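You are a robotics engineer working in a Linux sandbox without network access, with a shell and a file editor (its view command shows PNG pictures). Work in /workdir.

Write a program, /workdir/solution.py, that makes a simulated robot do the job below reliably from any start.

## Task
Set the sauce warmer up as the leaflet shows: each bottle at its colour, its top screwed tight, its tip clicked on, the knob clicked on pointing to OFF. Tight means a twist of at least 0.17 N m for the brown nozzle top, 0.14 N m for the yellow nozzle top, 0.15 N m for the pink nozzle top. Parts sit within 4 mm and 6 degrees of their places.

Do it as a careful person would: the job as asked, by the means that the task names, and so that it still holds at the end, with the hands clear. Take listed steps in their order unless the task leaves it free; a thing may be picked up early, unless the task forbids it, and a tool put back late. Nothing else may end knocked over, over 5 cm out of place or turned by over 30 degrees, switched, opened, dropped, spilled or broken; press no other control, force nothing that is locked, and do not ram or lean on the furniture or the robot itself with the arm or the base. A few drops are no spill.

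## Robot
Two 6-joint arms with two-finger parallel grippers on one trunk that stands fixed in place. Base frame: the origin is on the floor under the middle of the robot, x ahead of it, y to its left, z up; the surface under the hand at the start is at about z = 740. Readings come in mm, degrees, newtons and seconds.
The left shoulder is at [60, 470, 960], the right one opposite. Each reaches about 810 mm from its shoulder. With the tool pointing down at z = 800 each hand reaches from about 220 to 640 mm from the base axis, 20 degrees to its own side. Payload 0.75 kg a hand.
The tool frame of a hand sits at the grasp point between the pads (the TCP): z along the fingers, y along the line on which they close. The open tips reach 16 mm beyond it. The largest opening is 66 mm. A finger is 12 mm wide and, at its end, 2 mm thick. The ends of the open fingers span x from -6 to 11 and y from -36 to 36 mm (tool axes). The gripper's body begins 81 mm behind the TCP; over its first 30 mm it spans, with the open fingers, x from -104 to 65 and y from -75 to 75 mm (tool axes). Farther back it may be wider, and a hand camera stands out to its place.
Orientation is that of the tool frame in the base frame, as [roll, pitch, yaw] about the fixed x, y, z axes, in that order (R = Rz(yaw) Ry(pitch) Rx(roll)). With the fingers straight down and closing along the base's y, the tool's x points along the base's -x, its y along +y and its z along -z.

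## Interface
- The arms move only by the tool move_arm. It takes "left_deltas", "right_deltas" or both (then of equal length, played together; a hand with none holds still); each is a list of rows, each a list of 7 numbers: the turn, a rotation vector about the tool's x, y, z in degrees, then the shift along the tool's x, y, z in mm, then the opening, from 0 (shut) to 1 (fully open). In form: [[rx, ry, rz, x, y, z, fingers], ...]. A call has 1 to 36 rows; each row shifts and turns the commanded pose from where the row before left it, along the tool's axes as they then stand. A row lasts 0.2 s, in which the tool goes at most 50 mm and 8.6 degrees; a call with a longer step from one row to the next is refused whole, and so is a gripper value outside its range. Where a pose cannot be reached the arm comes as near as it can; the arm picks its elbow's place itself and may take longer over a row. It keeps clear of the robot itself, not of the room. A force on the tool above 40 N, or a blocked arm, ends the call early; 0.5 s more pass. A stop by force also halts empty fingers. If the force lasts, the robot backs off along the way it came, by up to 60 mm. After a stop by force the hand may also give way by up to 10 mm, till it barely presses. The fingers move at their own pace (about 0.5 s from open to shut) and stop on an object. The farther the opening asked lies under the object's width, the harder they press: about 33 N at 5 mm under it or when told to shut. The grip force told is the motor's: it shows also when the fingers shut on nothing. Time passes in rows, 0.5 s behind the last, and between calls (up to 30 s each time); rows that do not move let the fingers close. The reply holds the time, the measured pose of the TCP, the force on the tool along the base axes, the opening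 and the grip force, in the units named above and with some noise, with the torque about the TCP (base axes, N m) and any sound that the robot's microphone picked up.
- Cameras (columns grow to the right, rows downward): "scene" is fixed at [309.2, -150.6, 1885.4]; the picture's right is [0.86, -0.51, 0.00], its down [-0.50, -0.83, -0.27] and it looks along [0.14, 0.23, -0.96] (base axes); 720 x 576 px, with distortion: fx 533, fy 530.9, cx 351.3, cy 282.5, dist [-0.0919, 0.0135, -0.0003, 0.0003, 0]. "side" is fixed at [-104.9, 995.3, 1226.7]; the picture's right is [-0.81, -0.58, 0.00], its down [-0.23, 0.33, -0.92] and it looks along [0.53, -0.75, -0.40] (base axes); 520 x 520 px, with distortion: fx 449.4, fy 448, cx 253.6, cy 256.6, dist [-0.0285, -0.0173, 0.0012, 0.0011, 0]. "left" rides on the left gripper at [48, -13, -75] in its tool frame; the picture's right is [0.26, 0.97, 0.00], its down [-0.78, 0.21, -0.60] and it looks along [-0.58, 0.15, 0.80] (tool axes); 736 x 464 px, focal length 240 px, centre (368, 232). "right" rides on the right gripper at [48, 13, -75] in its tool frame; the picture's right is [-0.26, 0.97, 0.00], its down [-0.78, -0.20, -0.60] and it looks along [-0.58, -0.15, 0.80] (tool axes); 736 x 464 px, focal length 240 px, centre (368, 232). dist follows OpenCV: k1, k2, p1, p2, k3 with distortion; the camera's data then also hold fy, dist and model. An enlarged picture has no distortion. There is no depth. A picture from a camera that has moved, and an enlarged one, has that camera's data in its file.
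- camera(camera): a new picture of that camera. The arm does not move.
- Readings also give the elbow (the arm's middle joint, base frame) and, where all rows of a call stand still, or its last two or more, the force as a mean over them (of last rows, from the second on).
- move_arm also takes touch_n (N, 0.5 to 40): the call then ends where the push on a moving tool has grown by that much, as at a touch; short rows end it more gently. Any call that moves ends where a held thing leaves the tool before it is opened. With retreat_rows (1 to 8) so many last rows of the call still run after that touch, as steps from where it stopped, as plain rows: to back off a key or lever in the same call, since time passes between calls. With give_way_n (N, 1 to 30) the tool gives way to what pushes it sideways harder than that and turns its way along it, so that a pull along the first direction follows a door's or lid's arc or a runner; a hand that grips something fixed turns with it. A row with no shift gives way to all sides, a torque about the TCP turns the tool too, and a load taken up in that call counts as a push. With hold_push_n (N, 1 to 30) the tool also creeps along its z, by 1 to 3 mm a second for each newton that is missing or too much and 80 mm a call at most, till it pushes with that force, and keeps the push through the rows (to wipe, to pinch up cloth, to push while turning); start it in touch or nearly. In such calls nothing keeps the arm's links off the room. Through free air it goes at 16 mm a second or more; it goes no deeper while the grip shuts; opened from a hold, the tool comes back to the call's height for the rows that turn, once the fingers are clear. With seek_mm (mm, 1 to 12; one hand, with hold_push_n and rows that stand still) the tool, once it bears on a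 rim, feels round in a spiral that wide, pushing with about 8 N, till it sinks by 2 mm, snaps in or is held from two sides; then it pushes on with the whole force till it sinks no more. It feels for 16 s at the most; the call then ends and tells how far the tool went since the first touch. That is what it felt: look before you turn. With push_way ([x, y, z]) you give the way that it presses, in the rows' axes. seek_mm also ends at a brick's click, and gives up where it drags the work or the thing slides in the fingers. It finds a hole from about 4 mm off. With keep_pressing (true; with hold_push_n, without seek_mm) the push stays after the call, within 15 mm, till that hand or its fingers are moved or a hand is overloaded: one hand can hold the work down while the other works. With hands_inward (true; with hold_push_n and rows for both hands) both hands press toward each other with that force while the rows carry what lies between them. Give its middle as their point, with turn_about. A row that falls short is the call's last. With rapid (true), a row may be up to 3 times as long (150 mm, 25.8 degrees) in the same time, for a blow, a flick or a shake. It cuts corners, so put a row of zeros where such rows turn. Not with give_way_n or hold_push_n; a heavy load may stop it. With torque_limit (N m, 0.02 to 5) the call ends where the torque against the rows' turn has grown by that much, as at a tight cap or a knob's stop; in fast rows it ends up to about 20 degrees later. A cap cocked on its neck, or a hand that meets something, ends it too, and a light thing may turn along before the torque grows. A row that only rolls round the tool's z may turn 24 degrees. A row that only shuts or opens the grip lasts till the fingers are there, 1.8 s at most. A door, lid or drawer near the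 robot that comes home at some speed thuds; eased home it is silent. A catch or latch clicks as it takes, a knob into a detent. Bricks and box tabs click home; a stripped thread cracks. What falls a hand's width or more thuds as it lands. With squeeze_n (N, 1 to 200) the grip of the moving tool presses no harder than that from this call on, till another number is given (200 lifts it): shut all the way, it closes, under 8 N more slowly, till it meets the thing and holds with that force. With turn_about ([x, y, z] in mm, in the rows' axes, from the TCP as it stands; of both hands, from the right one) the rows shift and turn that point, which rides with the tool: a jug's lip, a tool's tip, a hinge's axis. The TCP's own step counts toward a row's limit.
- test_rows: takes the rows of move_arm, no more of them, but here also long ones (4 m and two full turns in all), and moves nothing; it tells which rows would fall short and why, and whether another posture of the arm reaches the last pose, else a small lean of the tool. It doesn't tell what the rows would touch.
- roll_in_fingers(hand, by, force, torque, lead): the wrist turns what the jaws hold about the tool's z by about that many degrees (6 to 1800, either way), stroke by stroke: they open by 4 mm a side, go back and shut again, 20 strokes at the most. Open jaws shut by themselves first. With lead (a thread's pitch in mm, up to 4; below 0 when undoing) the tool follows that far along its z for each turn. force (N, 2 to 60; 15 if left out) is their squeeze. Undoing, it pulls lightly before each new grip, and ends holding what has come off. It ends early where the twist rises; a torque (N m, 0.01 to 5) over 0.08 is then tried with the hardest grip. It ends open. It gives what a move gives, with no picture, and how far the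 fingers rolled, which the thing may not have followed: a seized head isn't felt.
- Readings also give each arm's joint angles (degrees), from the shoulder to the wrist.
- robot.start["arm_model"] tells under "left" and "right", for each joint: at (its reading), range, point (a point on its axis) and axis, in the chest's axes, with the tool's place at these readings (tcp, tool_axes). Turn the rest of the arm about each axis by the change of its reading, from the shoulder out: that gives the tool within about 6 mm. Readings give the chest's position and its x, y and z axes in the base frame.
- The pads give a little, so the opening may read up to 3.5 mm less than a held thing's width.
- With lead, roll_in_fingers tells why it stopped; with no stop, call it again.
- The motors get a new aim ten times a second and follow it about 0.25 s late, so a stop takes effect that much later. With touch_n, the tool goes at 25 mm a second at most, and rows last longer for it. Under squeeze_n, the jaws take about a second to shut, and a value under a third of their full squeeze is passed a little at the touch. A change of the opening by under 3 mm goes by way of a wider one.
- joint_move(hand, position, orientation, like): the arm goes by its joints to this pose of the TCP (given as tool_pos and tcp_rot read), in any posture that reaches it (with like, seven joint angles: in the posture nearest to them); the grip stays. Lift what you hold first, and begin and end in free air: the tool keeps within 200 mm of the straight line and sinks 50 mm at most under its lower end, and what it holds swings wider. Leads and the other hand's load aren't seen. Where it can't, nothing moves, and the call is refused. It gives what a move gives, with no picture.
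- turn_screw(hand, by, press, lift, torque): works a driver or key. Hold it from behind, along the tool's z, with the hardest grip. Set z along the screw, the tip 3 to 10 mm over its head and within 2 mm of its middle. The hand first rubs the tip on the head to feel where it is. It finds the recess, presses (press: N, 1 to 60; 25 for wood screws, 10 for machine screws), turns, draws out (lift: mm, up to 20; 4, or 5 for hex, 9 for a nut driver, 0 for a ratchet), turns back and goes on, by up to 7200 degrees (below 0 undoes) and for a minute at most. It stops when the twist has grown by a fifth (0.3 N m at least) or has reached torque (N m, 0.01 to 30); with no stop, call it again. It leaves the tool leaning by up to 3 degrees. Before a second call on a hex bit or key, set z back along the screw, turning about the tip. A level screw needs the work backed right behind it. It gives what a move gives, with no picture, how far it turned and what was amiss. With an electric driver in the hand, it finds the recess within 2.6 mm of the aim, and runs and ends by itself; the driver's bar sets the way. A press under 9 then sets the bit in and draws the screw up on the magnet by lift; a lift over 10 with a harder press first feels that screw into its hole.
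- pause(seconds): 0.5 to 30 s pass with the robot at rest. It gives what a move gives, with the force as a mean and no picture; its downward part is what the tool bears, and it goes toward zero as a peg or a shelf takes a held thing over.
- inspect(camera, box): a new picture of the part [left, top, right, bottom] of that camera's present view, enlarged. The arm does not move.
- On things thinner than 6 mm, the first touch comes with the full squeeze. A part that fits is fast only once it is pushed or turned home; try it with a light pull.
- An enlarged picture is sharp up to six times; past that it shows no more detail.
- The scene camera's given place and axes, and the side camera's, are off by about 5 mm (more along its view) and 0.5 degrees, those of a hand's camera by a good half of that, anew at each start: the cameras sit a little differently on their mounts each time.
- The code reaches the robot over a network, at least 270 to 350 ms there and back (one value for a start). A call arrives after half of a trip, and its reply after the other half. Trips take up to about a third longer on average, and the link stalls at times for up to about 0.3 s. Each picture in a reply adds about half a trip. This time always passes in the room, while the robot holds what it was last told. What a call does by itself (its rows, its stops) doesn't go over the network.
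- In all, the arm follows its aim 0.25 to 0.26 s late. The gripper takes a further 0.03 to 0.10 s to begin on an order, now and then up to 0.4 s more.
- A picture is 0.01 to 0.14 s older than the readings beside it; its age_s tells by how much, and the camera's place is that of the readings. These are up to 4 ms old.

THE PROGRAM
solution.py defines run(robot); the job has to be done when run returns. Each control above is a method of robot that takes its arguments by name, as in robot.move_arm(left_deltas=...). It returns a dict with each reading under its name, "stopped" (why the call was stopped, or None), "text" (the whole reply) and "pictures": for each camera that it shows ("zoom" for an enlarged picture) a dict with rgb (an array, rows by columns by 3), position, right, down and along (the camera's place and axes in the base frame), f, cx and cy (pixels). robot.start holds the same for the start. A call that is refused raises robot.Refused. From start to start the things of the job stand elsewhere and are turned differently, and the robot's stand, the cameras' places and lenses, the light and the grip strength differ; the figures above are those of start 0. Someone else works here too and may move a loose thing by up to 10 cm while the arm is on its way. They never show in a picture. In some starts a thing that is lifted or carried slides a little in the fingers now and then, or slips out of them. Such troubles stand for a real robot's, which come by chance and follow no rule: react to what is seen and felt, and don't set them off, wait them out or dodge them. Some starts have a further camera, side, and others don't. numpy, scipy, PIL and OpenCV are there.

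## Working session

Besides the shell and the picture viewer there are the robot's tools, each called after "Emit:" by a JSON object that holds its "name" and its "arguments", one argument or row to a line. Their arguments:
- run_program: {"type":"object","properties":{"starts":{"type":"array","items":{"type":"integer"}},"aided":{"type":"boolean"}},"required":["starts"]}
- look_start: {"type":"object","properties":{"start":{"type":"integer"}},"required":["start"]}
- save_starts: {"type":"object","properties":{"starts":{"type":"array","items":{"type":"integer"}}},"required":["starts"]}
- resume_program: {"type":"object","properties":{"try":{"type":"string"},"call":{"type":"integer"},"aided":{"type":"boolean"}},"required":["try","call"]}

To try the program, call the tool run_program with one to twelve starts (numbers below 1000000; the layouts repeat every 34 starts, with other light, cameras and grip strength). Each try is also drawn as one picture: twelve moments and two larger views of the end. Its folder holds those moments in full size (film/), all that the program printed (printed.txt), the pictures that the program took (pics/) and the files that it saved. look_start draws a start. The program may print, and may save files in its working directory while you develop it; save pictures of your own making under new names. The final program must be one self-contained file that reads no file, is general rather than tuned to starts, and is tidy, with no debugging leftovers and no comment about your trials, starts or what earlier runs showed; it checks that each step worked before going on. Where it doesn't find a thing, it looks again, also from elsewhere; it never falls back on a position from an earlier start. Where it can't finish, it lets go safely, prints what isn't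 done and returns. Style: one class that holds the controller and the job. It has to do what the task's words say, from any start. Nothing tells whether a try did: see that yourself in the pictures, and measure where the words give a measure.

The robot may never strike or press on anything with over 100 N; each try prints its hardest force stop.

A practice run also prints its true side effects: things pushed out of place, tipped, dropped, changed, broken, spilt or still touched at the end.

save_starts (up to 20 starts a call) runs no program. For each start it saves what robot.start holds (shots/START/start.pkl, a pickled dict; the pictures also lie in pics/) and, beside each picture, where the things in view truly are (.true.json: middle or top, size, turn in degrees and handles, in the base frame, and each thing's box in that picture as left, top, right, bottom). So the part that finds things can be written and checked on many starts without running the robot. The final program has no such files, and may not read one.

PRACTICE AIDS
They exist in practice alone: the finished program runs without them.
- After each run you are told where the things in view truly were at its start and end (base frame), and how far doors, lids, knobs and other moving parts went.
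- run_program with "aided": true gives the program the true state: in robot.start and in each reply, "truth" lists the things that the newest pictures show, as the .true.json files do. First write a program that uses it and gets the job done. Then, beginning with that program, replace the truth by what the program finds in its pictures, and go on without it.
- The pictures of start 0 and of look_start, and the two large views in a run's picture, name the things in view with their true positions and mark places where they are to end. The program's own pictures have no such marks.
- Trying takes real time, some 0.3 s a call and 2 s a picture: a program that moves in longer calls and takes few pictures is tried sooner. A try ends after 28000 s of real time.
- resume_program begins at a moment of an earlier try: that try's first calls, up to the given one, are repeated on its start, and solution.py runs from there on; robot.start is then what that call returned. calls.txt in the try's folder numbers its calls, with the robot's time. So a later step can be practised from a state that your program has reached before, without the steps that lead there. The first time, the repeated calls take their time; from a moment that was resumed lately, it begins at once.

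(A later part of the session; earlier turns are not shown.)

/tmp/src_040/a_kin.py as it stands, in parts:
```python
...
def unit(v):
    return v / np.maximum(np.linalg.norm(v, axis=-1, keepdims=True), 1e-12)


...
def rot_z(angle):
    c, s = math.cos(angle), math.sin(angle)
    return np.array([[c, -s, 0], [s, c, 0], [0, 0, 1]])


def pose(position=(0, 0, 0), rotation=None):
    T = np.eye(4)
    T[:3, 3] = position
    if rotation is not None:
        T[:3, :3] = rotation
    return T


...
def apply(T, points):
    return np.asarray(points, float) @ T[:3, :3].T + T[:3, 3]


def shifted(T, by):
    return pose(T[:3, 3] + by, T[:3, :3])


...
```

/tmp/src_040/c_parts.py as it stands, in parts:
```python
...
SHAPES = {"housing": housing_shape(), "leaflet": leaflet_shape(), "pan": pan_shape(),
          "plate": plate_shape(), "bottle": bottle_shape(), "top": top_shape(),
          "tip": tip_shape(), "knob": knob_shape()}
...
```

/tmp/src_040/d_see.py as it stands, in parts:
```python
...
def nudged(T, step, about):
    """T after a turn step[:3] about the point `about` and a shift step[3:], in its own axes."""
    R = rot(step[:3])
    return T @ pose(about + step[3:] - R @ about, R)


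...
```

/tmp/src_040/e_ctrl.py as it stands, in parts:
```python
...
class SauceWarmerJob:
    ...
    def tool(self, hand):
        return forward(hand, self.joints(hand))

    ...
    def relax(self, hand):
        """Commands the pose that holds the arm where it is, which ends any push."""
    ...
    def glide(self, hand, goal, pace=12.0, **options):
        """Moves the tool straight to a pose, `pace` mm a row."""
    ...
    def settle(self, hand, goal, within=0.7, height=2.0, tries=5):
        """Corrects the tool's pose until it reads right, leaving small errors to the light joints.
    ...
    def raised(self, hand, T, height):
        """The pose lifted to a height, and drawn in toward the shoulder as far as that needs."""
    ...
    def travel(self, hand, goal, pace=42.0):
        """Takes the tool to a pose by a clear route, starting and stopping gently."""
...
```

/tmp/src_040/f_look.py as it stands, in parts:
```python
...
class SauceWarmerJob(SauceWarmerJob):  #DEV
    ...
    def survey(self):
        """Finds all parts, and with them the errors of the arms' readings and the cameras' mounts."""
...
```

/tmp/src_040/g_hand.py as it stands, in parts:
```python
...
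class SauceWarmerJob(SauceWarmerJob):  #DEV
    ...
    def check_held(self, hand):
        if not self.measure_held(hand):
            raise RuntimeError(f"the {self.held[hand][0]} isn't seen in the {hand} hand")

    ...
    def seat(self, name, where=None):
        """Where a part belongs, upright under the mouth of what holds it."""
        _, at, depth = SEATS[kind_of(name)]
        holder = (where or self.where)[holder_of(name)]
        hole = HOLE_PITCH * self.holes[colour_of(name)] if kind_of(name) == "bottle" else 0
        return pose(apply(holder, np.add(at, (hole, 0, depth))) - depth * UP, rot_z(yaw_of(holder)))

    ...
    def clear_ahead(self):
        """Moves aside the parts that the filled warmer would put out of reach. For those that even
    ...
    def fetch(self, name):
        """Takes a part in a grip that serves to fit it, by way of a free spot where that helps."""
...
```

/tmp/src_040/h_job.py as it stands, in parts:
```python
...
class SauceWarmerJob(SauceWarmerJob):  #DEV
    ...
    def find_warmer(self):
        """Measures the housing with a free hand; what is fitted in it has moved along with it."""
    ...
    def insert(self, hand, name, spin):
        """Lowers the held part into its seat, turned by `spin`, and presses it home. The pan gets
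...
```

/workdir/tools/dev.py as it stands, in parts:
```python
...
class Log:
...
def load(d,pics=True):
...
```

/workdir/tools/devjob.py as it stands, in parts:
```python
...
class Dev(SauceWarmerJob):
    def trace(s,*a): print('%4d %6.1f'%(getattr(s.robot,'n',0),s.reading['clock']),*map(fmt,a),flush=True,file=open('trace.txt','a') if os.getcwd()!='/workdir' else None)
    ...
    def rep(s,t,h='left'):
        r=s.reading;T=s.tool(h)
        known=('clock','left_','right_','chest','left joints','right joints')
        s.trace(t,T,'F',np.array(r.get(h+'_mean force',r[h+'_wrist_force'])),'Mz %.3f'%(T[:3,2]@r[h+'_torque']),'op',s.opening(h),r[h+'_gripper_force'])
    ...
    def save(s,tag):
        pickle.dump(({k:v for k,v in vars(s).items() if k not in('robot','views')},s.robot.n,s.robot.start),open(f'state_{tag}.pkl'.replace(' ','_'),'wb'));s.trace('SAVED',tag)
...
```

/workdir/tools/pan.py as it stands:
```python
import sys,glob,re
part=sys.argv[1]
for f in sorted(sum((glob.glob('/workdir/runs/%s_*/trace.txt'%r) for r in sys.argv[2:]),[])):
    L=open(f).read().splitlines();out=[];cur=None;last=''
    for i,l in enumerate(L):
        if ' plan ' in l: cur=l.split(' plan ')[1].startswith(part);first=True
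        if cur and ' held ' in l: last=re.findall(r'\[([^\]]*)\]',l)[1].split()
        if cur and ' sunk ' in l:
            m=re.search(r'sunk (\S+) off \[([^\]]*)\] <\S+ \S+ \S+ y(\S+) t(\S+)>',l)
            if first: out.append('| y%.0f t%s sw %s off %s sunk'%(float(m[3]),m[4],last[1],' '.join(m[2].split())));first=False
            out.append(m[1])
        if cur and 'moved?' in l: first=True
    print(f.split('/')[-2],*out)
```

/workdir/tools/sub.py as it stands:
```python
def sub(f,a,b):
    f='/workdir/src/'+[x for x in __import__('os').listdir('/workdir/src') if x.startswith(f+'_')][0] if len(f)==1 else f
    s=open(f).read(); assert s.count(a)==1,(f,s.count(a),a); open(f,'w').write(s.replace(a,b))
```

```bash
cd /workdir && sed -i "s/if cur and ' held ' in l:/if cur and ' held '+part in l:/" tools/pan.py && python3 tools/pan.py pan 029 035 036 040 041; python3 tools/pan.py plate 028 029 035 036 040 041
```

```text
029_start103 | y94 t2.4 sw 0.01 off -1.3 0.6 sunk 2.7 6.5 | y94 t1.6 sw 0.03 off -3.1 2. sunk 4.5
029_start105 | y97 t3.8 sw -0.76 off -2.8 -0.1 sunk 9.7
029_start106
029_start108 | y94 t2.5 sw 0.17 off -2.9 2.4 sunk 7.6
029_start110 | y86 t2.1 sw 6.3 off -1.1 8.8 sunk -3.3 -11.6 -10.5 -10.9 -8.4 -2.2 -2.9 -2.7 -3.7 -4.1 1.7 9.0
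029_start111 | y91 t1.8 sw -0.66 off -2. 1.5 sunk 5.8
029_start112 | y86 t2.5 sw -0.40 off -1.5 0.5 sunk -1.1 -1.0 -1.8 -4.0 -1.9 -1.3 -1.5 -1.0 -4.7 -11.7 2.4 9.2
029_start115
035_start151 | y85 t1.7 sw -1.02 off -2. 2.3 sunk 7.6
035_start155 | y104 t2.5 sw -0.19 off -1.6 -1.1 sunk -2.6 1.8 9.4
035_start176 | y94 t2.0 sw 0.60 off -2.4 2.2 sunk 5.2
035_start178 | y85 t2.0 sw 0.16 off -2.3 2.1 sunk 6.2
035_start180 | y87 t2.3 sw 0.97 off -2. 2.4 sunk -2.6 -2.5 -3.2 -2.4 -3.2 | y87 t1.9 sw -0.24 off -1.9 2. sunk 7.6
035_start183 | y102 t2.1 sw -0.03 off -2.7 1.5 sunk 6.1
036_start183 | y102 t2.5 sw -0.05 off -2.7 1.5 sunk 3.8
036_start190 | y85 t1.9 sw -0.11 off -1.5 1.1 sunk 4.8
036_start191 | y87 t5.0 sw 0.07 off -2.1 2.6 sunk 7.2
036_start193 | y90 t8.0 sw 0.6 off -5.5 4. sunk -1.0 -1.7 -0.1 -2.8 -0.4 | y91 t9.1 sw 0.2 off -4.5 1.5 sunk -0.0 2.0 3.1 2.5 4.4 | y90 t1.8 sw 0.15 off -2.2 1.1 sunk 8.1
036_start194 | y90 t4.6 sw -0.4 off -2. -0.3 sunk -3.1 -3.3 -3.5 -3.1 -3.0 | y91 t4.7 sw -0.4 off -5.1 0.9 sunk -3.4 -2.9 -3.3 -8.2 -5.6 | y90 t0.5 sw -0.00 off -3.6 -0.2 sunk 5.3
036_start197 | y-177 t4.0 sw 1.26 off -4.6 -1.5 sunk 3.2 5.9
040_start204 | y89 t2.9 sw -0.07 off -2.4 1.1 sunk 7.7
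040_start220 | y99 t3.3 sw -0.00 off -2.4 0.7 sunk 8.0
040_start221 | y77 t8.6 sw 0.00 off -2.4 1.1 sunk 8.3
040_start224 | y85 t1.9 sw -0.01 off -0.8 -0.2 sunk 4.8
040_start226 | y88 t0.6 sw 2.8 off -2.2 5.1 sunk -2.8 -4.6 -4.0 -2.5 -1.5 | y88 t2.1 sw 0.32 off -2.6 1.1 sunk 5.7
040_start229 | y93 t14.8 sw 0.81 off -1.9 2.4 sunk -4.5 -3.7 -4.5 -3.6 -3.9 | y92 t1.9 sw -0.07 off -2.6 0.2 sunk 4.5
041_start230 | y78 t7.7 sw -0.3 off -6.3 1.9 sunk -2.2 -2.1 -1.3 5.1
041_start232 | y92 t2.5 sw 4.6 off -1.3 8.6 sunk -4.1 -8.4 -9.2 -5.4 -5.7 | y92 t2.4 sw 4.6 off -1.3 9.5 sunk -4.2 -12.0 -13.2 -11.5 -8.0 | y93 t2.4 sw 4.1 off -2.6 6.9 sunk -4.4 -7.7 -7.7 -4.5 -4.0
041_start233 | y86 t2.3 sw -0.28 off -2. 0.8 sunk 3.5 8.1
041_start236 | y87 t1.1 sw -0.14 off 0.6 0.3 sunk 1.8 -0.0 -0.5 1.6 0.8 | y87 t3.8 sw -0.06 off -2.5 0.8 sunk 6.5
041_start237 | y83 t2.3 sw -0.46 off -1.7 0.4 sunk 9.0
041_start258 | y85 t1.9 sw -0.33 off -2.1 0.1 sunk 6.4
028_start10 | y180 t0.6 sw -0.11 off -0.9 0.6 sunk 0.0 2.5 6.4
028_start11 | y176 t0.7 sw 0.09 off -1.9 -0.3 sunk 4.1
028_start18 | y-178 t1.2 sw -0.28 off -1.3 0.4 sunk 4.8
028_start31 | y178 t1.0 sw 0.20 off -1.6 0.9 sunk 2.3 6.5
028_start8 | y178 t1.4 sw 0.17 off -0.8 1. sunk 3.7 6.9
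029_start103 | y-176 t0.5 sw -0.05 off -0.5 -0.6 sunk 1.4 6.1
029_start105 | y-173 t1.4 sw -0.28 off -1.2 0.8 sunk 7.3
029_start106
029_start108
029_start110
029_start111 | y-179 t0.4 sw 0.55 off -1.4 0.6 sunk 2.5 6.7
029_start112 | y176 t0.7 sw 0.37 off 0.4 -0.6 sunk 0.9 5.8
029_start115
035_start151 | y175 t0.9 sw 0.39 off -0.6 1.1 sunk 4.0
035_start155 | y-166 t0.6 sw 0.02 off -1.6 1. sunk 4.4
035_start176 | y-176 t1.3 sw -0.03 off -1.1 1.5 sunk 4.3
035_start178 | y175 t0.9 sw 0.51 off -1.3 1.7 sunk -0.4 0.7 5.0
035_start180 | y177 t0.7 sw 0.40 off -0.1 0.5 sunk -0.2 4.5
035_start183 | y-168 t0.9 sw 1.24 off -1.1 0.2 sunk 1.7 3.7 4.6
036_start183 | y-168 t0.7 sw 0.13 off -0.8 0.4 sunk 4.3
036_start190 | y175 t0.4 sw 0.09 off -0.2 0.6 sunk 4.7
036_start191 | y87 t1.5 sw -0.45 off -1.2 0.2 sunk 6.9
036_start193 | y180 t1.0 sw -0.40 off -0.5 0.8 sunk 0.6 6.9
036_start194 | y-179 t0.4 sw -1.01 off -0.7 0.1 sunk 2.6 6.9
036_start197 | y94 t0.7 sw 0.35 off -1.6 1.6 sunk 3.6 7.8
040_start204 | y180 t1.1 sw -0.75 off -2.3 0.7 sunk 0.4 6.2
040_start220 | y-171 t1.0 sw -0.06 off -2.4 -0.1 sunk 4.0
040_start221 | y167 t0.8 sw 0.00 off -2.7 0.3 sunk 5.5
040_start224 | y175 t3.2 sw -0.2 off -1.5 0.8 sunk -0.3 5.4
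040_start226 | y178 t0.4 sw 0.02 off -1.1 0.6 sunk 0.2 6.2
040_start229 | y-178 t1.1 sw 0.04 off -0.6 -0.1 sunk 3.6 7.0
041_start230 | y168 t0.9 sw -0.99 off -1.3 0.7 sunk 0.9 6.0
041_start232
041_start233 | y176 t1.4 sw 0.36 off -1.7 0.6 sunk 1.0 4.5
041_start236 | y177 t1.3 sw 0.15 off -1.5 1.2 sunk 1.8 7.2
041_start237 | y173 t0.8 sw 0.64 off 0.1 0.6 sunk 1.5 6.3
041_start258 | y175 t1.2 sw -0.7 off -1.3 0.8 sunk 0.5 8.6
```

```bash
cd /workdir && cat src/a_kin.py | sed -n 1,133p; cat tools/sub.py tools/t2.py; cat tools/dev.py | head -50
```

```text
import functools
import itertools
import math
from types import SimpleNamespace

import cv2
import numpy as np
from scipy.optimize import least_squares
from scipy.spatial import ConvexHull
from scipy.spatial.transform import Rotation

# ----------------------------------------------------------------------------------------------
# Poses (4 x 4, mm) and the arm's kinematics (joint angles in radians, the left arm unmirrored)
# ----------------------------------------------------------------------------------------------
HANDS = ("left", "right")
SHOULDER = {"left": np.array([60.0, 470.0, 960.0]), "right": np.array([60.0, -470.0, 960.0])}
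UPPER_ARM, UPPER_BEND, FOREARM, HAND_LENGTH = 305.85, math.radians(11.23), 300.0, 199.8
JOINT_LOW = np.radians([-170, -100, 6, -170, -100, -170])
JOINT_HIGH = np.radians([170, 69, 172, 170, 123, 170])
FULL_OPENING = 66.0
UP = np.array([0.0, 0.0, 1.0])
DEG = math.pi / 180


def unit(v):
    return v / np.maximum(np.linalg.norm(v, axis=-1, keepdims=True), 1e-12)


def wrap(angle, period=2 * math.pi):
    return (angle + period / 2) % period - period / 2


def rot(vector):
    return cv2.Rodrigues(np.asarray(vector, float))[0]


def rotvec(matrix):
    return Rotation.from_matrix(matrix).as_rotvec()


def rot_y(angle):
    c, s = math.cos(angle), math.sin(angle)
    return np.array([[c, 0, s], [0, 1, 0], [-s, 0, c]])


def rot_z(angle):
    c, s = math.cos(angle), math.sin(angle)
    return np.array([[c, -s, 0], [s, c, 0], [0, 0, 1]])


def pose(position=(0, 0, 0), rotation=None):
    T = np.eye(4)
    T[:3, 3] = position
    if rotation is not None:
        T[:3, :3] = rotation
    return T


def turns(vectors):
    """Many poses at once, from rotation vectors."""
    poses = np.tile(np.eye(4), (len(vectors), 1, 1))
    poses[:, :3, :3] = Rotation.from_rotvec(vectors).as_matrix()
    return poses


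def spins(angles):
    """Many poses at once, from turns about z."""
    poses = np.tile(np.eye(4, dtype=np.float32), (len(angles), 1, 1))
    poses[:, 0, 0] = poses[:, 1, 1] = np.cos(angles)
    poses[:, 1, 0] = np.sin(angles)
    poses[:, 0, 1] = -poses[:, 1, 0]
    return poses


def inv(T):
    return pose(-T[:3, :3].T @ T[:3, 3], T[:3, :3].T)


def apply(T, points):
    return np.asarray(points, float) @ T[:3, :3].T + T[:3, 3]


def shifted(T, by):
    return pose(T[:3, 3] + by, T[:3, :3])


def yaw_of(T):
    return math.atan2(T[1, 0], T[0, 0])


def forward(hand, q, with_axes=False):
    """Tool pose for joint angles; with_axes also gives each joint's axis and a point on it."""
    waist = rot_z(q[0])
    elbow = SHOULDER[hand] + UPPER_ARM * (waist @ rot_y(q[1] + UPPER_BEND))[:, 2]
    fore = waist @ rot_y(q[1] + q[2]) @ rot_z(q[3])
    wrist = elbow + FOREARM * fore[:, 2]
    tool = fore @ rot_y(q[4]) @ rot_z(q[5])
    T = pose(wrist + HAND_LENGTH * tool[:, 2], tool)
    if not with_axes:
        return T
    axes = np.array([UP, waist[:, 1], waist[:, 1], fore[:, 2], fore[:, 1], tool[:, 2]])
    return T, axes, np.array([SHOULDER[hand], SHOULDER[hand], elbow, wrist, wrist, wrist])


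def jacobian(hand, q):
    T, axes, points = forward(hand, q, True)
    return np.vstack([np.cross(axes, T[:3, 3] - points).T, axes.T])


def inverse(hand, T):
    """Joint angles (elbow up, wrist bent down) for a tool pose, or None when out of reach."""
    wrist = T[:3, 3] - HAND_LENGTH * T[:3, 2] - SHOULDER[hand]
    cosine = (wrist @ wrist - UPPER_ARM ** 2 - FOREARM ** 2) / (2 * UPPER_ARM * FOREARM)
    if abs(cosine) > 1:
        return None
    bend = math.acos(cosine)
    lean = math.atan2(math.hypot(wrist[0], wrist[1]), wrist[2])
    lean -= math.atan2(FOREARM * math.sin(bend), UPPER_ARM + FOREARM * cosine)
    q = [math.atan2(wrist[1], wrist[0]), lean - UPPER_BEND, bend + UPPER_BEND]
    R = (rot_z(q[0]) @ rot_y(q[1] + q[2])).T @ T[:3, :3]
    return np.array(q + [math.atan2(R[1, 2], R[0, 2]), math.acos(np.clip(R[2, 2], -1, 1)),
                         math.atan2(R[2, 1], -R[2, 0])])


def nearest_hand(point):
    return min(HANDS, key=lambda hand: np.linalg.norm(point - SHOULDER[hand]))


def tool_down(heading, tilt=0.0, towards=None):
    """Tool axes with the fingers down and the camera looking along `heading`; with `tilt` the
    fingers point out by that much in the direction `towards`."""
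    towards = heading if towards is None else towards
    return rot_z(towards) @ rot_y(-tilt) @ rot_z(heading - towards) @ rot_y(math.pi)
def sub(f,a,b):
    f='/workdir/src/'+[x for x in __import__('os').listdir('/workdir/src') if x.startswith(f+'_')][0] if len(f)==1 else f
    s=open(f).read(); assert s.count(a)==1,(f,s.count(a),a); open(f,'w').write(s.replace(a,b))
import sys; sys.path.insert(0,'/workdir/tools')
from devjob import *
import traceback
class Drop(Dev):
    drops={}
    def follow(s,hand,path,*a,**k):
        name=s.held.get(hand,('',))[0]
        if s.drops.get(name) and sys._getframe(1).f_code.co_name=='travel':
            n=max(1,int(len(path)*s.drops[name].pop(0)))
            super().follow(hand,path[:n],rest=0);s.jaws[hand]=min(66,s.opening(hand)+16)
            try: super().follow(hand,path[n:n+1],rest=3)
            finally: s.trace('DROPPED',name);s.true(name,cam='scene')
            s.lose(hand)
        return super().follow(hand,path,*a,**k)
    def persist(s,f,*a):
        for _ in range(4):
            try:
                if s.retrying: s.free_hands()
                if f==s.place: s.find_warmer()
                f(*a);s.retrying=False;print('ok',*a);return True
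            except RuntimeError as e: s.failed();print('  ',str(e)[:60]);s.retrying=True;s.missed=[]
        print('GAVE UP',*a)
    def carry(s,name):
        """takes it toward the warmer (dropping it on the way the first time), then stands it down"""
        if name not in s.where: s.find(name)
        s.make_room(name)
        if s.drops.get(name):
            p=s.fetch(name);T=p.goal@inv(s.held[p.hand][1]);s.travel(p.hand,s.raised(p.hand,T,T[2,3]+60),30)
        if not s.move_aside(name): raise RuntimeError('no plan')
        s.true(name,cam='scene')
    def seat(s,name,where=None):
        w=dict(where or s.where)
        if holder_of(name) not in s.fitted+['housing']: w[holder_of(name)]=s.seat(holder_of(name),w)
        return super().seat(name,w)
def catch(j):
    for n in PARTS[:5]: j.persist(j.place,n)
    for name,pull in (('yellow top',(-22,0,0)),('pink top',(18,-12,0)),('brown top',(5,22,0))):
        plan=j.fetch(name);hand=plan.hand;T=plan.goal@inv(j.held[hand][1])
        j.travel(hand,j.raised(hand,T,T[2,3]+77),30);spin=inv(j.seat(name))@plan.goal
        j.check_held(hand);j.look_at_seat(hand,name);goal=j.seat(name)@spin
        above=shifted(goal,11*UP)@inv(j.held[hand][1]);j.glide(hand,above,5,learn=.5)
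        j.glide(hand,shifted(above,16*UP),4);print('CAUGHT (no)',j.has_caught(hand,name))
        j.glide(hand,above,5);j.settle(hand,above,.7,2.5);j.heard=''
        j.trace('entered',j.enter(hand,goal[2,3]+7.2));j.relax(hand)
        j.glide(hand,shifted(j.tool(hand),20*UP),4);print('CAUGHT (yes)',j.has_caught(hand,name));j.true(name,holder_of(name),cam=hand)
        j.glide(hand,goal@inv(j.held[hand][1]),3)
        B=pose(goal[:3,3]-60*UP);j.glide(hand,shifted(B@pose(rotation=rot(np.cross(UP,pull)/95))@inv(B)@j.tool(hand),3*UP),3)
        j.fitted.append(name);j.turned[name]=0;j.relax(hand);j.let_go(hand,54);j.true(name,holder_of(name),cam=hand)
        j.persist(j.check_seated,hand,name);j.true(name,holder_of(name),cam=hand)
def run(robot,plans):
    for k,plan in enumerate(plans):
        try: os.mkdir('/tmp/ticket/%d'%k);break
        except FileExistsError: pass
    j=Drop(Log(robot));print('scenario',k,plan)
    try:
        j.survey();j.save('survey')
        if plan=='catch': return catch(j)
        j.drops={n:list(f) for n,f in plan.items()}
        for n in plan: j.persist(j.place if n in('pan','plate') else j.carry,n)
    except Exception: print(traceback.format_exc()[-600:])
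import sys,pickle,time,atexit
sys.path.insert(0,'/workdir/src')
from a_kin import *
class Log:
    def __init__(s,robot):
        s.r=robot;s.start=robot.start;s.Refused=robot.Refused;s.f=open('log.pkl','wb');s.n=0;s.put('start',{},robot.start)
    def put(s,n,k,r):
        r=dict(r)
        if r.get('pictures'): r['pictures']={c:{a:(b if a!='rgb' else cv2.imencode('.png',b)[1]) for a,b in p.items()} for c,p in r['pictures'].items()}
        pickle.dump((n,k,r),s.f);s.f.flush()
    def note(s,**k): pickle.dump(('note',k,{}),s.f);s.f.flush()
    def __getattr__(s,n):
        def f(**k):
            s.n+=1
            r=getattr(s.r,n)(**k);s.put(n,k,r);return r
        return f
def load(d,pics=True):
    f=open(d+'/log.pkl','rb');L=[]
    while 1:
        try: n,k,r=pickle.load(f)
        except Exception: break
        if pics:
            for p in (r.get('pictures') or {}).values(): p['rgb']=cv2.imdecode(p['rgb'],1)
        L.append((n,k,r))
    return L
def read(r,h): return pose(r[h+'_tool_pos'],Rotation.from_euler('xyz',r[h+'_tcp_rot'],degrees=True).as_matrix())
class Simple:
    def __init__(s,robot):
        s.r=Log(robot);s.last=robot.start;s.cmd={h:read(robot.start,h) for h in HANDS};s.g={h:1 for h in HANDS}
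    def go(s,h,T,**k):
        a=inverse(h,s.cmd[h]);b=inverse(h,T)
        n=1
        while 1:
            P=[s.cmd[h]]+[forward(h,a+(b-a)*i/n) for i in range(1,n+1)]
            D=[inv(P[i])@P[i+1] for i in range(n)]
            rows=np.array([[*np.degrees(rotvec(d[:3,:3])),*d[:3,3],s.g[h]] for d in D])
            if np.linalg.norm(rows[:,:3],axis=1).max()<8.3 and np.linalg.norm(rows[:,3:6],axis=1).max()<40: break
            n+=1
        rows=rows.tolist()+[[0]*6+[s.g[h]]]*2
        for i in range(0,len(rows),36):
            s.last=s.r.move_arm(**{h+'_deltas':rows[i:i+36]},**k)
            if s.last['stopped']: print('STOP',s.last['stopped'])
        s.cmd[h]=T;s.r.note(hand=h,cmd=T)
        return s.last
```

```bash
cd /workdir && grep -n -A8 "^def nudged" src/d_see.py; python3 - <<'E'
import sys; sys.path.insert(0,'/workdir/tools')
from sub import sub
sub('h','''    def enter(self, hand, mouth):''','''    def tip_in(self, hand, mouth, end):
        """Sets the pan, which has hardly any play, into the well with one corner first, draws it
        against the walls there and levels it. The corner is at the near or far (-1) end."""
        grip = self.held[hand][1]
        x, y, _ = np.sign(inv(grip)[:3, 3] + 20 * end * unit(apply(inv(mouth), SHOULDER[hand])))
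        corner = SHAPES["pan"].corners.max(0) * (x, y, 0)
        above, *inside = (nudged(mouth, np.r_[-7 * y * tilt, 3 * x * tilt, 0, x * out, y * out, height], corner)
                          @ inv(grip) for tilt, out, height in CORNER_FIRST)
        self.glide(hand, above, 5, learn=0.5)
        self.settle(hand, above, 1.0, 2.0)
        for T in inside:
            self.glide(hand, T, 2.5)
            self.rep(f"tip in {apply(inv(mouth) @ self.tool(hand) @ grip, corner) - corner}", hand)  #DEV

    def enter(self, hand, mouth):''')
sub('h','''            self.glide(hand, above, 5, learn=0.5)
            self.settle(hand, above, 0.7, 2.5)
            self.heard = ""''','''            if name == "pan":
                self.tip_in(hand, shifted(goal, depth * UP), 1)
            else:
                self.glide(hand, above, 5, learn=0.5)
                self.settle(hand, above, 0.7, 2.5)
            self.heard = ""''')
sub('e','''LONG_STROKE, SHORT''','''CORNER_FIRST = ((DEG, -4, 5), (DEG, -4, -7), (DEG, 4, -8), (0, 4, -9))    # tilt, shift out, height
LONG_STROKE, SHORT''')
E
cat > tools/t3.py <<'E'
import sys; sys.path.insert(0,'/workdir/tools')
from devjob import *
import traceback,h_job
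class P(Dev):
    pass
def run(robot,errors):
    j=P(Log(robot));h_job.SPIRAL=()
    try:
        j.survey();j.find_warmer();j.clear_ahead()
        plan=j.fetch('pan');hand=plan.hand;T=plan.goal@inv(j.held[hand][1])
        j.travel(hand,j.raised(hand,T,T[2,3]+86),30);spin=inv(j.seat('pan'))@plan.goal;j.save('hover');out=[]
        for e in errors:
            j.check_held(hand);goal=j.seat('pan')@spin
            mouth=shifted(goal,(e[0],e[1],63.7))@pose(rotation=rot_z(e[2]*DEG));j.trace('TRIAL',*e)
            j.tip_in(hand,mouth,e[3] if len(e)>3 else 1);ok=j.enter(hand,mouth[2,3])
            out.append('%s%s'%(','.join(map(str,e)),'+' if ok else ' NO'))
            j.relax(hand);j.glide(hand,shifted(j.tool(hand),32*UP),4)
    except Exception: print(traceback.format_exc()[-300:])
    print(*out,sep=' | ')
E
cat > solution.py <<'E'
import sys; sys.path.insert(0,'/workdir/tools')
import t3
def run(robot): t3.run(robot,[(0,0,0),(0,0,0,-1),(2,0,0),(-2,0,0),(0,2,0),(0,-2,0),(0,0,1),(0,0,-1),(0,0,0)])
E
```

```text
39:def nudged(T, step, about):
40-    """T after a turn step[:3] about the point `about` and a shift step[3:], in its own axes."""
41-    R = rot(step[:3])
42-    return T @ pose(about + step[3:] - R @ about, R)
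43-
44-
45-def step_to(T, other, about):
46-    """The step that nudges T onto another pose."""
47-    change = inv(T) @ other
```

Emit:
{"name": "run_program", "arguments": {
  "starts": [232,194,229,236]
}}

```text
start 232: the program ran to its end; ended at 321 s after 142 calls; force stops 0; side effects: sw pan is still touched; picture: runs/042_start232/film.png
truly, at the start (base frame, mm): warmer housing middle [476.0, 94.0, 788.0], turned -86.0 degrees; water pan middle [582.0, 470.0, 782.0], turned -151.0 degrees; bottle plate middle [305.0, 312.0, 757.0], turned -91.0 degrees; brown squeeze bottle middle [609.0, -362.0, 814.0], turned -172.0 degrees; yellow squeeze bottle middle [490.0, -120.0, 814.0], turned -21.0 degrees; pink squeeze bottle middle [594.0, -173.0, 814.0], turned 156.0 degrees; brown nozzle top middle [373.0, -149.0, 761.0], turned -56.0 degrees; brown tip cap middle [540.0, -377.0, 749.0], turned -117.0 degrees; yellow nozzle top middle [478.0, -199.0, 761.0], turned -106.0 degrees; yellow tip cap middle [328.0, 6.0, 749.0], turned -112.0 degrees; pink nozzle top middle [412.0, -271.0, 761.0], turned -2.0 degrees; pink tip cap middle [600.0, -271.0, 749.0], turned -41.0 degrees; thermostat knob middle [295.0, -88.0, 753.0], turned -77.0 degrees; leaflet middle [692.0, 112.0, 873.0], turned -94.0 degrees
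truly, at the end (base frame, mm): warmer housing middle [476.0, 94.0, 788.0], turned -86.0 degrees; water pan middle [477.0, 128.0, 889.0], turned 93.0 degrees; bottle plate middle [305.0, 312.0, 757.0], turned -91.0 degrees; brown squeeze bottle middle [609.0, -362.0, 814.0], turned -172.0 degrees; yellow squeeze bottle middle [490.0, -120.0, 814.0], turned -21.0 degrees; pink squeeze bottle middle [594.0, -173.0, 814.0], turned 156.0 degrees; brown nozzle top middle [373.0, -149.0, 761.0], turned -56.0 degrees; brown tip cap middle [540.0, -377.0, 749.0], turned -117.0 degrees; yellow nozzle top middle [478.0, -199.0, 761.0], turned -106.0 degrees; yellow tip cap middle [328.0, 6.0, 749.0], turned -112.0 degrees; pink nozzle top middle [412.0, -271.0, 761.0], turned -2.0 degrees; pink tip cap middle [600.0, -271.0, 749.0], turned -41.0 degrees; thermostat knob middle [295.0, -88.0, 753.0], turned -77.0 degrees; leaflet middle [692.0, 112.0, 873.0], turned -94.0 degrees
0,0,0 NO | 0,0,0,-1 NO | 2,0,0+ | -2,0,0+ | 0,2,0+ | 0,-2,0+ | 0,0,1 NO | 0,0,-1+ | 0,0,0 NO

start 194: the program ran to its end; ended at 394 s after 179 calls; force stops 0; side effects: sw pan is still touched; picture: runs/042_start194/film.png
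truly, at the start (base frame, mm): warmer housing middle [416.0, 220.0, 788.0], turned -90.0 degrees; water pan middle [585.0, 565.0, 782.0], turned -47.0 degrees; bottle plate middle [338.0, 517.0, 757.0], turned -54.0 degrees; brown squeeze bottle middle [689.0, -191.0, 814.0], turned -93.0 degrees; yellow squeeze bottle middle [521.0, -1.0, 814.0], turned -61.0 degrees; pink squeeze bottle middle [590.0, -118.0, 814.0], turned -102.0 degrees; brown nozzle top middle [411.0, -46.0, 761.0], turned -147.0 degrees; brown tip cap middle [340.0, -162.0, 749.0], turned 172.0 degrees; yellow nozzle top middle [290.0, -130.0, 761.0], turned 164.0 degrees; yellow tip cap middle [513.0, 88.0, 749.0], turned 35.0 degrees; pink nozzle top middle [512.0, -254.0, 761.0], turned 158.0 degrees; pink tip cap middle [337.0, 19.0, 749.0], turned 139.0 degrees; thermostat knob middle [281.0, -5.0, 753.0], turned 17.0 degrees
truly, at the end (base frame, mm): warmer housing middle [416.0, 220.0, 788.0], turned -90.0 degrees; water pan middle [423.0, 254.0, 888.0], turned -89.0 degrees; bottle plate middle [338.0, 517.0, 757.0], turned -54.0 degrees; brown squeeze bottle middle [689.0, -191.0, 814.0], turned -93.0 degrees; yellow squeeze bottle middle [499.0, 480.0, 814.0], turned -16.0 degrees; pink squeeze bottle middle [590.0, -118.0, 814.0], turned -102.0 degrees; brown nozzle top middle [411.0, -46.0, 761.0], turned -147.0 degrees; brown tip cap middle [340.0, -162.0, 749.0], turned 172.0 degrees; yellow nozzle top middle [290.0, -130.0, 761.0], turned 164.0 degrees; yellow tip cap middle [380.0, 642.0, 749.0], turned 49.0 degrees; pink nozzle top middle [512.0, -254.0, 761.0], turned 158.0 degrees; pink tip cap middle [337.0, 19.0, 749.0], turned 139.0 degrees; thermostat knob middle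 [281.0, -5.0, 753.0], turned 17.0 degrees; leaflet middle [704.0, 161.0, 873.0], turned -90.0 degrees
0,0,0 NO | 0,0,0,-1 NO | 2,0,0 NO | -2,0,0+ | 0,2,0 NO | 0,-2,0 NO | 0,0,1+ | 0,0,-1 NO | 0,0,0 NO

start 229: the program ran to its end; ended at 318 s after 145 calls; force stops 0; side effects: sw pan is still touched; picture: runs/042_start229/film.png
truly, at the start (base frame, mm): warmer housing middle [514.0, 217.0, 788.0], turned -88.0 degrees; water pan middle [671.0, 511.0, 782.0], turned -169.0 degrees; bottle plate middle [442.0, 565.0, 757.0], turned -66.0 degrees; brown squeeze bottle middle [516.0, -225.0, 814.0], turned -177.0 degrees; yellow squeeze bottle middle [568.0, -21.0, 814.0], turned 134.0 degrees; pink squeeze bottle middle [555.0, -131.0, 814.0], turned -141.0 degrees; brown nozzle top middle [390.0, 87.0, 761.0], turned -28.0 degrees; brown tip cap middle [259.0, -38.0, 749.0], turned 29.0 degrees; yellow nozzle top middle [377.0, -42.0, 761.0], turned -45.0 degrees; yellow tip cap middle [557.0, -288.0, 749.0], turned 15.0 degrees; pink nozzle top middle [400.0, -289.0, 761.0], turned -142.0 degrees; pink tip cap middle [403.0, -200.0, 749.0], turned 66.0 degrees; thermostat knob middle [316.0, 28.0, 753.0], turned -113.0 degrees; leaflet middle [721.0, 174.0, 873.0], turned -89.0 degrees
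truly, at the end (base frame, mm): warmer housing middle [515.0, 217.0, 788.0], turned -88.0 degrees; water pan middle [516.0, 251.0, 889.0], turned 92.0 degrees; bottle plate middle [442.0, 565.0, 757.0], turned -66.0 degrees; brown squeeze bottle middle [516.0, -225.0, 814.0], turned -177.0 degrees; yellow squeeze bottle middle [568.0, -21.0, 814.0], turned 134.0 degrees; pink squeeze bottle middle [555.0, -131.0, 814.0], turned -141.0 degrees; brown nozzle top middle [390.0, 87.0, 761.0], turned -28.0 degrees; brown tip cap middle [259.0, -38.0, 749.0], turned 29.0 degrees; yellow nozzle top middle [377.0, -42.0, 761.0], turned -45.0 degrees; yellow tip cap middle [557.0, -288.0, 749.0], turned 15.0 degrees; pink nozzle top middle [400.0, -289.0, 761.0], turned -142.0 degrees; pink tip cap middle [403.0, -200.0, 749.0], turned 66.0 degrees; thermostat knob middle [316.0, 28.0, 753.0], turned -113.0 degrees; leaflet middle [721.0, 174.0, 873.0], turned -89.0 degrees
0,0,0 NO | 0,0,0,-1+ | 2,0,0 NO | -2,0,0+ | 0,2,0+ | 0,-2,0 NO | 0,0,1+ | 0,0,-1 NO | 0,0,0+

start 236: the program ran to its end; ended at 253 s after 120 calls; force stops 0; side effects: sw pan is still touched; picture: runs/042_start236/film.png
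truly, at the start (base frame, mm): warmer housing middle [530.0, 244.0, 788.0], turned -92.0 degrees; water pan middle [636.0, 623.0, 782.0], turned -125.0 degrees; bottle plate middle [448.0, 581.0, 757.0], turned -98.0 degrees; brown squeeze bottle middle [555.0, -202.0, 814.0], turned -12.0 degrees; yellow squeeze bottle middle [614.0, 5.0, 814.0], turned -76.0 degrees; pink squeeze bottle middle [707.0, -98.0, 814.0], turned -27.0 degrees; brown nozzle top middle [470.0, 6.0, 761.0], turned 33.0 degrees; brown tip cap middle [295.0, 38.0, 749.0], turned -74.0 degrees; yellow nozzle top middle [527.0, -67.0, 761.0], turned 166.0 degrees; yellow tip cap middle [634.0, -241.0, 749.0], turned -19.0 degrees; pink nozzle top middle [372.0, -145.0, 761.0], turned 53.0 degrees; pink tip cap middle [325.0, -1.0, 749.0], turned 89.0 degrees; thermostat knob middle [378.0, 211.0, 753.0], turned -65.0 degrees
truly, at the end (base frame, mm): warmer housing middle [530.0, 244.0, 788.0], turned -93.0 degrees; water pan middle [535.0, 287.0, 879.0], turned 88.0 degrees; bottle plate middle [448.0, 581.0, 757.0], turned -98.0 degrees; brown squeeze bottle middle [555.0, -202.0, 814.0], turned -12.0 degrees; yellow squeeze bottle middle [614.0, 5.0, 814.0], turned -76.0 degrees; pink squeeze bottle middle [707.0, -98.0, 814.0], turned -27.0 degrees; brown nozzle top middle [470.0, 6.0, 761.0], turned 33.0 degrees; brown tip cap middle [295.0, 38.0, 749.0], turned -74.0 degrees; yellow nozzle top middle [527.0, -67.0, 761.0], turned 166.0 degrees; yellow tip cap middle [634.0, -241.0, 749.0], turned -19.0 degrees; pink nozzle top middle [372.0, -145.0, 761.0], turned 53.0 degrees; pink tip cap middle [325.0, -1.0, 749.0], turned 89.0 degrees; thermostat knob middle [378.0, 211.0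, 753.0], turned -65.0 degrees; leaflet middle [752.0, 274.0, 873.0], turned -89.0 degrees
e "/workdir/tools/t3.py", line 13, in run
    j.check_held(hand);goal=j.seat('pan')@spin
    ~~~~~~~~~~~~^^^^^^
  File "/workdir/src/g_hand.py", line 51, in check_held
    raise RuntimeError(f"the {self.held[hand][0]} isn't seen in the {hand} hand")
RuntimeError: the pan isn't seen in the left hand

0,0,0+ | 0,0,0,-1 NO | 2,0,0+ | -2,0,0+
```

```bash
cd /workdir && for s in 194 232; do grep -A200 "SAVED hover" runs/042_start$s/trace.txt | grep -v settle | sed -E 's/^ *([0-9]+) +[0-9.]+ +/\1 /; s/ op .*//' | cut -c1-130 | head -43; echo; done
```

```text
89 SAVED hover
90 held pan 0.72 0.37 [-0.00 -0.03 -0.36] [0.08 -0.26 -0.00] 2.60
90 TRIAL 0 0 0
94 tip in [-4.9  1.9 -7.3] <470.2 249.6 904.8 y90.3 t8.7> F [3.1 -1.7 2.7] Mz 0.025
95 tip in [-0.4 -2.9 -7.2] <475.7 254.6 905.4 y90.4 t9.0> F [-14.0 3.5 1.2] Mz -0.016
96 tip in [ 1.9 -4.5 -3.7] <466.8 252.4 903.7 y90.3 t1.3> F [11.3 -5.3 4.8] Mz -0.035
98 held pan 0.72 0.36 [-0.00 -0.01 0.24] [1.09 0.56 0.09] 2.60
98 sunk 1.6 off [2.8 2.5] <466.3 252.4 903.5 y90.3 t1.4> F [-5.1 2.6 10.1] Mz 0.009
101 held pan 0.70 0.38 [-0.00 0.01 -0.31] [-0.98 -0.19 -0.07] 2.60
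101 TRIAL 0 0 0 -1
103 tip in [ 1.9  2.  -5.8] <470.2 247.7 905.1 y90.1 t8.4> F [2.8 -2.0 2.4] Mz -0.041
104 tip in [-1.8 -3.4 -5.6] <476.4 243.2 906.3 y90.0 t8.9> F [-16.9 11.2 0.1] Mz 0.096
105 tip in [-2.5 -5.5 -3.1] <467.2 247.1 903.5 y90.3 t1.0> F [11.1 -4.5 5.5] Mz 0.021
107 held pan 0.73 0.36 [-0.00 -0.10 -0.57] [1.29 -0.26 0.09] 2.60
107 sunk 0.3 off [ 2.9 -2.7] <466.7 247.0 903.4 y90.2 t1.3> F [-11.8 6.4 5.6] Mz 0.009
110 held pan 0.73 0.38 [0.01 0.19 0.95] [-1.35 0.14 -0.12] 2.60
110 TRIAL 2 0 0
112 tip in [-4.6  0.9 -7.2] <473.0 250.0 905.3 y90.4 t8.5> F [2.3 -1.6 2.5] Mz -0.028
113 tip in [-0.2 -0.6 -6.9] <476.1 254.3 905.3 y90.4 t9.5> F [-17.9 5.9 -3.2] Mz -0.047
114 tip in [ 2.  -3.3 -3.9] <467.9 252.1 903.2 y90.3 t1.5> F [10.5 -5.0 4.2] Mz -0.003
116 held pan 0.74 0.36 [-0.00 -0.05 -0.29] [1.20 0.16 0.10] 2.60
116 sunk 0.6 off [2.6 2.1] <466.9 251.9 903.3 y90.3 t1.8> F [-15.7 8.9 3.3] Mz 0.005
119 held pan 0.72 0.38 [0.00 0.07 0.22] [-1.20 0.03 -0.11] 2.60
119 TRIAL -2 0 0
123 tip in [-4.3  1.8 -5.7] <469.4 250.6 906.9 y90.8 t9.0> F [3.0 -1.8 2.6] Mz 0.000
124 tip in [ 1.6 -1.9 -7.5] <473.1 256.2 904.7 y90.6 t9.2> F [-15.2 4.2 -4.0] Mz -0.024
125 tip in [  1.6  -4.6 -11.8] <465.6 251.8 895.3 y90.2 t1.9> F [17.1 -9.1 -4.4] Mz -0.026
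127 held pan 0.68 0.38 [0.00 0.20 0.07] [0.17 0.24 0.15] 2.60
127 sunk 9.5 off [1.8 2.4] <464.8 252.1 896.1 y90.1 t2.0> F [-0.9 0.2 -10.5] Mz -0.001
130 held pan 0.68 0.38 [0.00 -0.10 0.03] [-0.13 -0.01 -0.03] 2.60
130 TRIAL 0 2 0
133 tip in [-6.4  1.  -6.1] <470.9 250.7 906.9 y90.6 t8.8> F [2.9 -0.9 2.2] Mz 0.006
134 tip in [-0.3 -1.9 -7.7] <474.7 256.3 904.7 y90.5 t9.3> F [-17.5 4.6 -4.5] Mz -0.052
135 tip in [-0.7 -4.5 -4.7] <466.4 252.1 903.3 y90.2 t1.8> F [11.9 -7.1 3.8] Mz 0.011
137 held pan 0.73 0.37 [-0.01 -0.15 -0.24] [0.74 0.61 -0.08] 2.60
137 sunk 2.0 off [2.7 2.1] <465.9 252.1 903.3 y90.2 t1.9> F [-9.6 5.2 4.1] Mz 0.003
140 held pan 0.68 0.38 [0.00 0.03 0.10] [-0.86 0.07 -0.05] 2.60
140 TRIAL 0 -2 0
145 tip in [-5.9  0.8 -6. ] <471.1 247.2 906.7 y90.6 t9.0> F [3.1 -1.4 2.2] Mz 0.077
146 tip in [ 1.6 -2.5 -6.6] <475.3 254.8 906.1 y90.7 t9.6> F [-15.8 5.5 -1.3] Mz -0.060
147 tip in [ 3.4 -4.2 -4.3] <466.8 252.2 903.3 y90.5 t2.3> F [10.6 -4.3 4.5] Mz 0.031
149 held pan 0.71 0.36 [-0.01 -0.03 -0.23] [0.88 0.49 0.17] 2.60
149 sunk 1.8 off [2.8 1.9] <466.2 252.2 903.2 y90.4 t2.4> F [-13.3 7.0 1.8] Mz 0.105

51 SAVED hover
52 held pan 0.72 0.45 [-0.1 -0.6 -2.1] [1.45 0.25 -0.13] 2.60
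52 TRIAL 0 0 0
56 tip in [ 2.3  4.1 -9.9] <430.7 117.5 897.2 y92.8 t10.1> F [1.3 -2.5 3.2] Mz -0.041
57 tip in [-0.4 -2.4 -6.2] <422.6 121.1 902.6 y92.5 t10.9> F [13.8 -14.8 -4.3] Mz 0.075
58 tip in [ 0.2 -1.8 -2.5] <433.4 117.3 902.0 y92.6 t3.6> F [-10.7 8.1 5.5] Mz -0.019
60 held pan 0.72 0.45 [-0.02 -0.28 -0.29] [-0.21 0.52 -0.27] 2.60
60 sunk -1.2 off [-2.   0.3] <433.9 117.2 901.7 y92.7 t3.5> F [-1.0 1.1 11.6] Mz -0.005
63 held pan 0.79 0.45 [-0.23 -0.01 0.05] [0.06 -0.43 0.04] 2.60
63 TRIAL 0 0 0 -1
71 tip in [-3.3  2.9 -7.6] <430.0 115.4 899.9 y92.9 t10.1> F [2.6 -1.8 1.9] Mz 0.005
72 tip in [ 2.2 -1.6 -8.9] <425.0 109.3 898.9 y93.1 t10.5> F [-7.9 10.3 -0.6] Mz -0.058
73 tip in [ 3.8 -2.7 -8.9] <433.2 112.3 894.0 y92.8 t3.5> F [-10.3 9.9 -2.0] Mz 0.014
75 held pan 0.78 0.45 [0.39 0.06 -1.37] [-0.3 5.1 0.1] 2.60
75 sunk -4.7 off [-2.7  2.6] <433.4 112.4 893.9 y92.8 t3.4> F [3.0 -1.5 -2.8] Mz -0.004
78 held pan 0.75 0.46 [-0.07 -0.60 -0.01] [0.09 0.19 0.08] 2.60
78 TRIAL 2 0 0
82 tip in [ 5.2  4.6 -8.2] <434.5 116.4 898.7 y92.0 t12.5> F [1.5 -2.4 3.0] Mz -0.018
83 tip in [-0.6 -1.  -7.1] <427.1 122.7 900.6 y91.5 t13.3> F [13.3 -13.3 -4.0] Mz 0.051
84 tip in [ -2.4  -4.8 -10.3] <434.4 119.9 891.5 y92.4 t5.7> F [-10.3 7.5 -3.5] Mz -0.039
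86 held pan 0.80 0.45 [-0.03 -0.14 0.08] [-0.1 -2.0 0.0] 2.60
86 sunk 4.9 off [-2.8 -0.4] <434.6 119.8 892.0 y92.4 t5.7> F [3.4 -3.5 -9.4] Mz -0.061
89 held pan 0.86 0.45 [0.13 0.03 0.00] [0.08 -0.14 0.01] 2.60
89 TRIAL -2 0 0
91 tip in [ 5.2  4.4 -8.1] <429.4 115.5 898.4 y91.9 t11.3> F [1.4 -2.5 3.0] Mz 0.008
92 tip in [-1.1 -0.6 -2.8] <422.7 122.8 905.2 y91.8 t12.5> F [11.9 -11.7 -0.8] Mz 0.088
93 tip in [-0.8 -1.1 -8.4] <432.7 118.3 894.0 y92.4 t4.8> F [-7.9 5.8 -2.2] Mz -0.003
95 held pan 0.78 0.45 [0.15 -0.06 -0.17] [-0.00 -0.22 -0.04] 2.60
95 sunk 8.1 off [-3.   0.3] <433.6 117.9 890.6 y92.6 t4.7> F [2.0 -1.5 1.6] Mz -0.007
98 held pan 0.90 0.45 [0.08 -0.01 0.05] [-0.00 -0.28 0.08] 2.60
98 TRIAL 0 2 0
100 tip in [ 4.2  5.  -8.9] <432.3 118.0 897.4 y92.2 t11.1> F [1.8 -1.5 3.4] Mz 0.003
101 tip in [ 1.4 -2.2 -6.5] <423.8 121.6 901.1 y91.8 t11.7> F [13.4 -14.4 -4.3] Mz 0.076
102 tip in [ 1.1 -3.2 -9.5] <433.6 117.9 892.7 y92.5 t4.0> F [-9.7 6.1 -3.0] Mz -0.032
104 held pan 0.81 0.45 [0.12 0.04 0.18] [-0.11 -0.23 -0.03] 2.60
104 sunk 6.3 off [-3.   0.2] <434.2 117.8 893.0 y92.5 t4.0> F [-8.1 6.8 -6.3] Mz -0.052
107 held pan 0.86 0.45 [-0.04 0.02 -0.02] [0.02 -0.17 -0.00] 2.60
107 TRIAL 0 -2 0
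109 tip in [ 5.4  3.6 -8.4] <431.3 113.1 898.6 y92.4 t11.0> F [1.7 -1.9 4.6] Mz 0.002
110 tip in [-2.5 -2.2 -4.9] <423.8 120.7 902.0 y92.0 t11.3> F [12.6 -11.6 -2.9] Mz 0.020
111 tip in [-2.3 -2.3 -1.8] <434.4 117.5 900.9 y92.8 t4.1> F [-11.9 10.3 4.6] Mz 0.005
113 held pan 0.79 0.45 [0.15 -0.03 -0.32] [-0.28 -0.03 0.02] 2.60
113 sunk 9.0 off [-3.2  1.2] <434.1 117.6 891.4 y92.8 t3.2> F [-7.8 6.3 -1.8] Mz -0.017
```

```bash
cd /workdir && ls shots | head -3; f=$(ls shots/0/pics/*scene*.true.json | head -1); python3 -c "
import json,sys
for t in json.load(open('$f'))[:3] if isinstance(json.load(open('$f')),list) else json.load(open('$f')): print(t)"; ls runs/042_start194/fits | tail -30 | tr '\n' ' '; cat tools/mont.py
```

```text
0
1
10
time_s
things
0107_pan_held.jpg 0107_pan_held.pkl 0110_pan_held.jpg 0110_pan_held.pkl 0116_pan_held.jpg 0116_pan_held.pkl 0119_pan_held.jpg 0119_pan_held.pkl 0127_pan_held.jpg 0127_pan_held.pkl 0130_pan_held.jpg 0130_pan_held.pkl 0137_pan_held.jpg 0137_pan_held.pkl 0140_pan_held.jpg 0140_pan_held.pkl 0149_pan_held.jpg 0149_pan_held.pkl 0152_pan_held.jpg 0152_pan_held.pkl 0158_pan_held.jpg 0158_pan_held.pkl 0161_pan_held.jpg 0161_pan_held.pkl 0167_pan_held.jpg 0167_pan_held.pkl 0170_pan_held.jpg 0170_pan_held.pkl 0177_pan_held.jpg 0177_pan_held.pkl import sys,cv2,numpy as np
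def mont(ims,cols,out,scale=1.0,labels=None):
    ims=[cv2.imread(i) if isinstance(i,str) else i for i in ims]
    ims=[cv2.resize(i,None,fx=scale,fy=scale,interpolation=cv2.INTER_AREA if scale<1 else cv2.INTER_CUBIC) for i in ims]
    h=max(i.shape[0] for i in ims);w=max(i.shape[1] for i in ims)
    rows=(len(ims)+cols-1)//cols
    M=np.zeros((rows*h,cols*w,3),np.uint8)
    for k,i in enumerate(ims):
        if i.ndim==2: i=cv2.cvtColor(i,cv2.COLOR_GRAY2BGR)
        i=i.copy()
        if labels: cv2.putText(i,str(labels[k]),(4,18),0,0.6,(0,255,255),2)
        M[k//cols*h:k//cols*h+i.shape[0],k%cols*w:k%cols*w+i.shape[1]]=i
    cv2.imwrite(out,M)
if __name__=='__main__':
    import os
    fs=sys.argv[4:]
    mont(fs,int(sys.argv[2]),sys.argv[1],float(sys.argv[3]),[os.path.basename(f)[:-4] for f in fs])
```

```bash
cd /workdir && f=$(ls shots/0/pics/*scene*.true.json | head -1); python3 -c "
import json,sys
for t in json.load(open('$f'))['things'][:2]: print(t)"; python3 tools/mont.py view/m.png 2 1.0 runs/042_start194/fits/{0090,0098}_pan_held.jpg runs/042_start232/fits/{0052,0060}_pan_held.jpg
```

```text
{'name': 'warmer housing', 'centre': [480.0, 181.0, 788.0], 'size': [312.0, 134.0, 96.0], 'yaw': -91.0, 'tilt': 0, 'foot_top_z': [740.0, 835.0], 'box': [304, 180, 411, 336]}
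{'name': 'water pan', 'centre': [602.0, 556.0, 782.0], 'size': [224.0, 94.0, 84.0], 'yaw': -104.0, 'tilt': 0, 'foot_top_z': [740.0, 824.0], 'box': [279, 54, 342, 157]}
```

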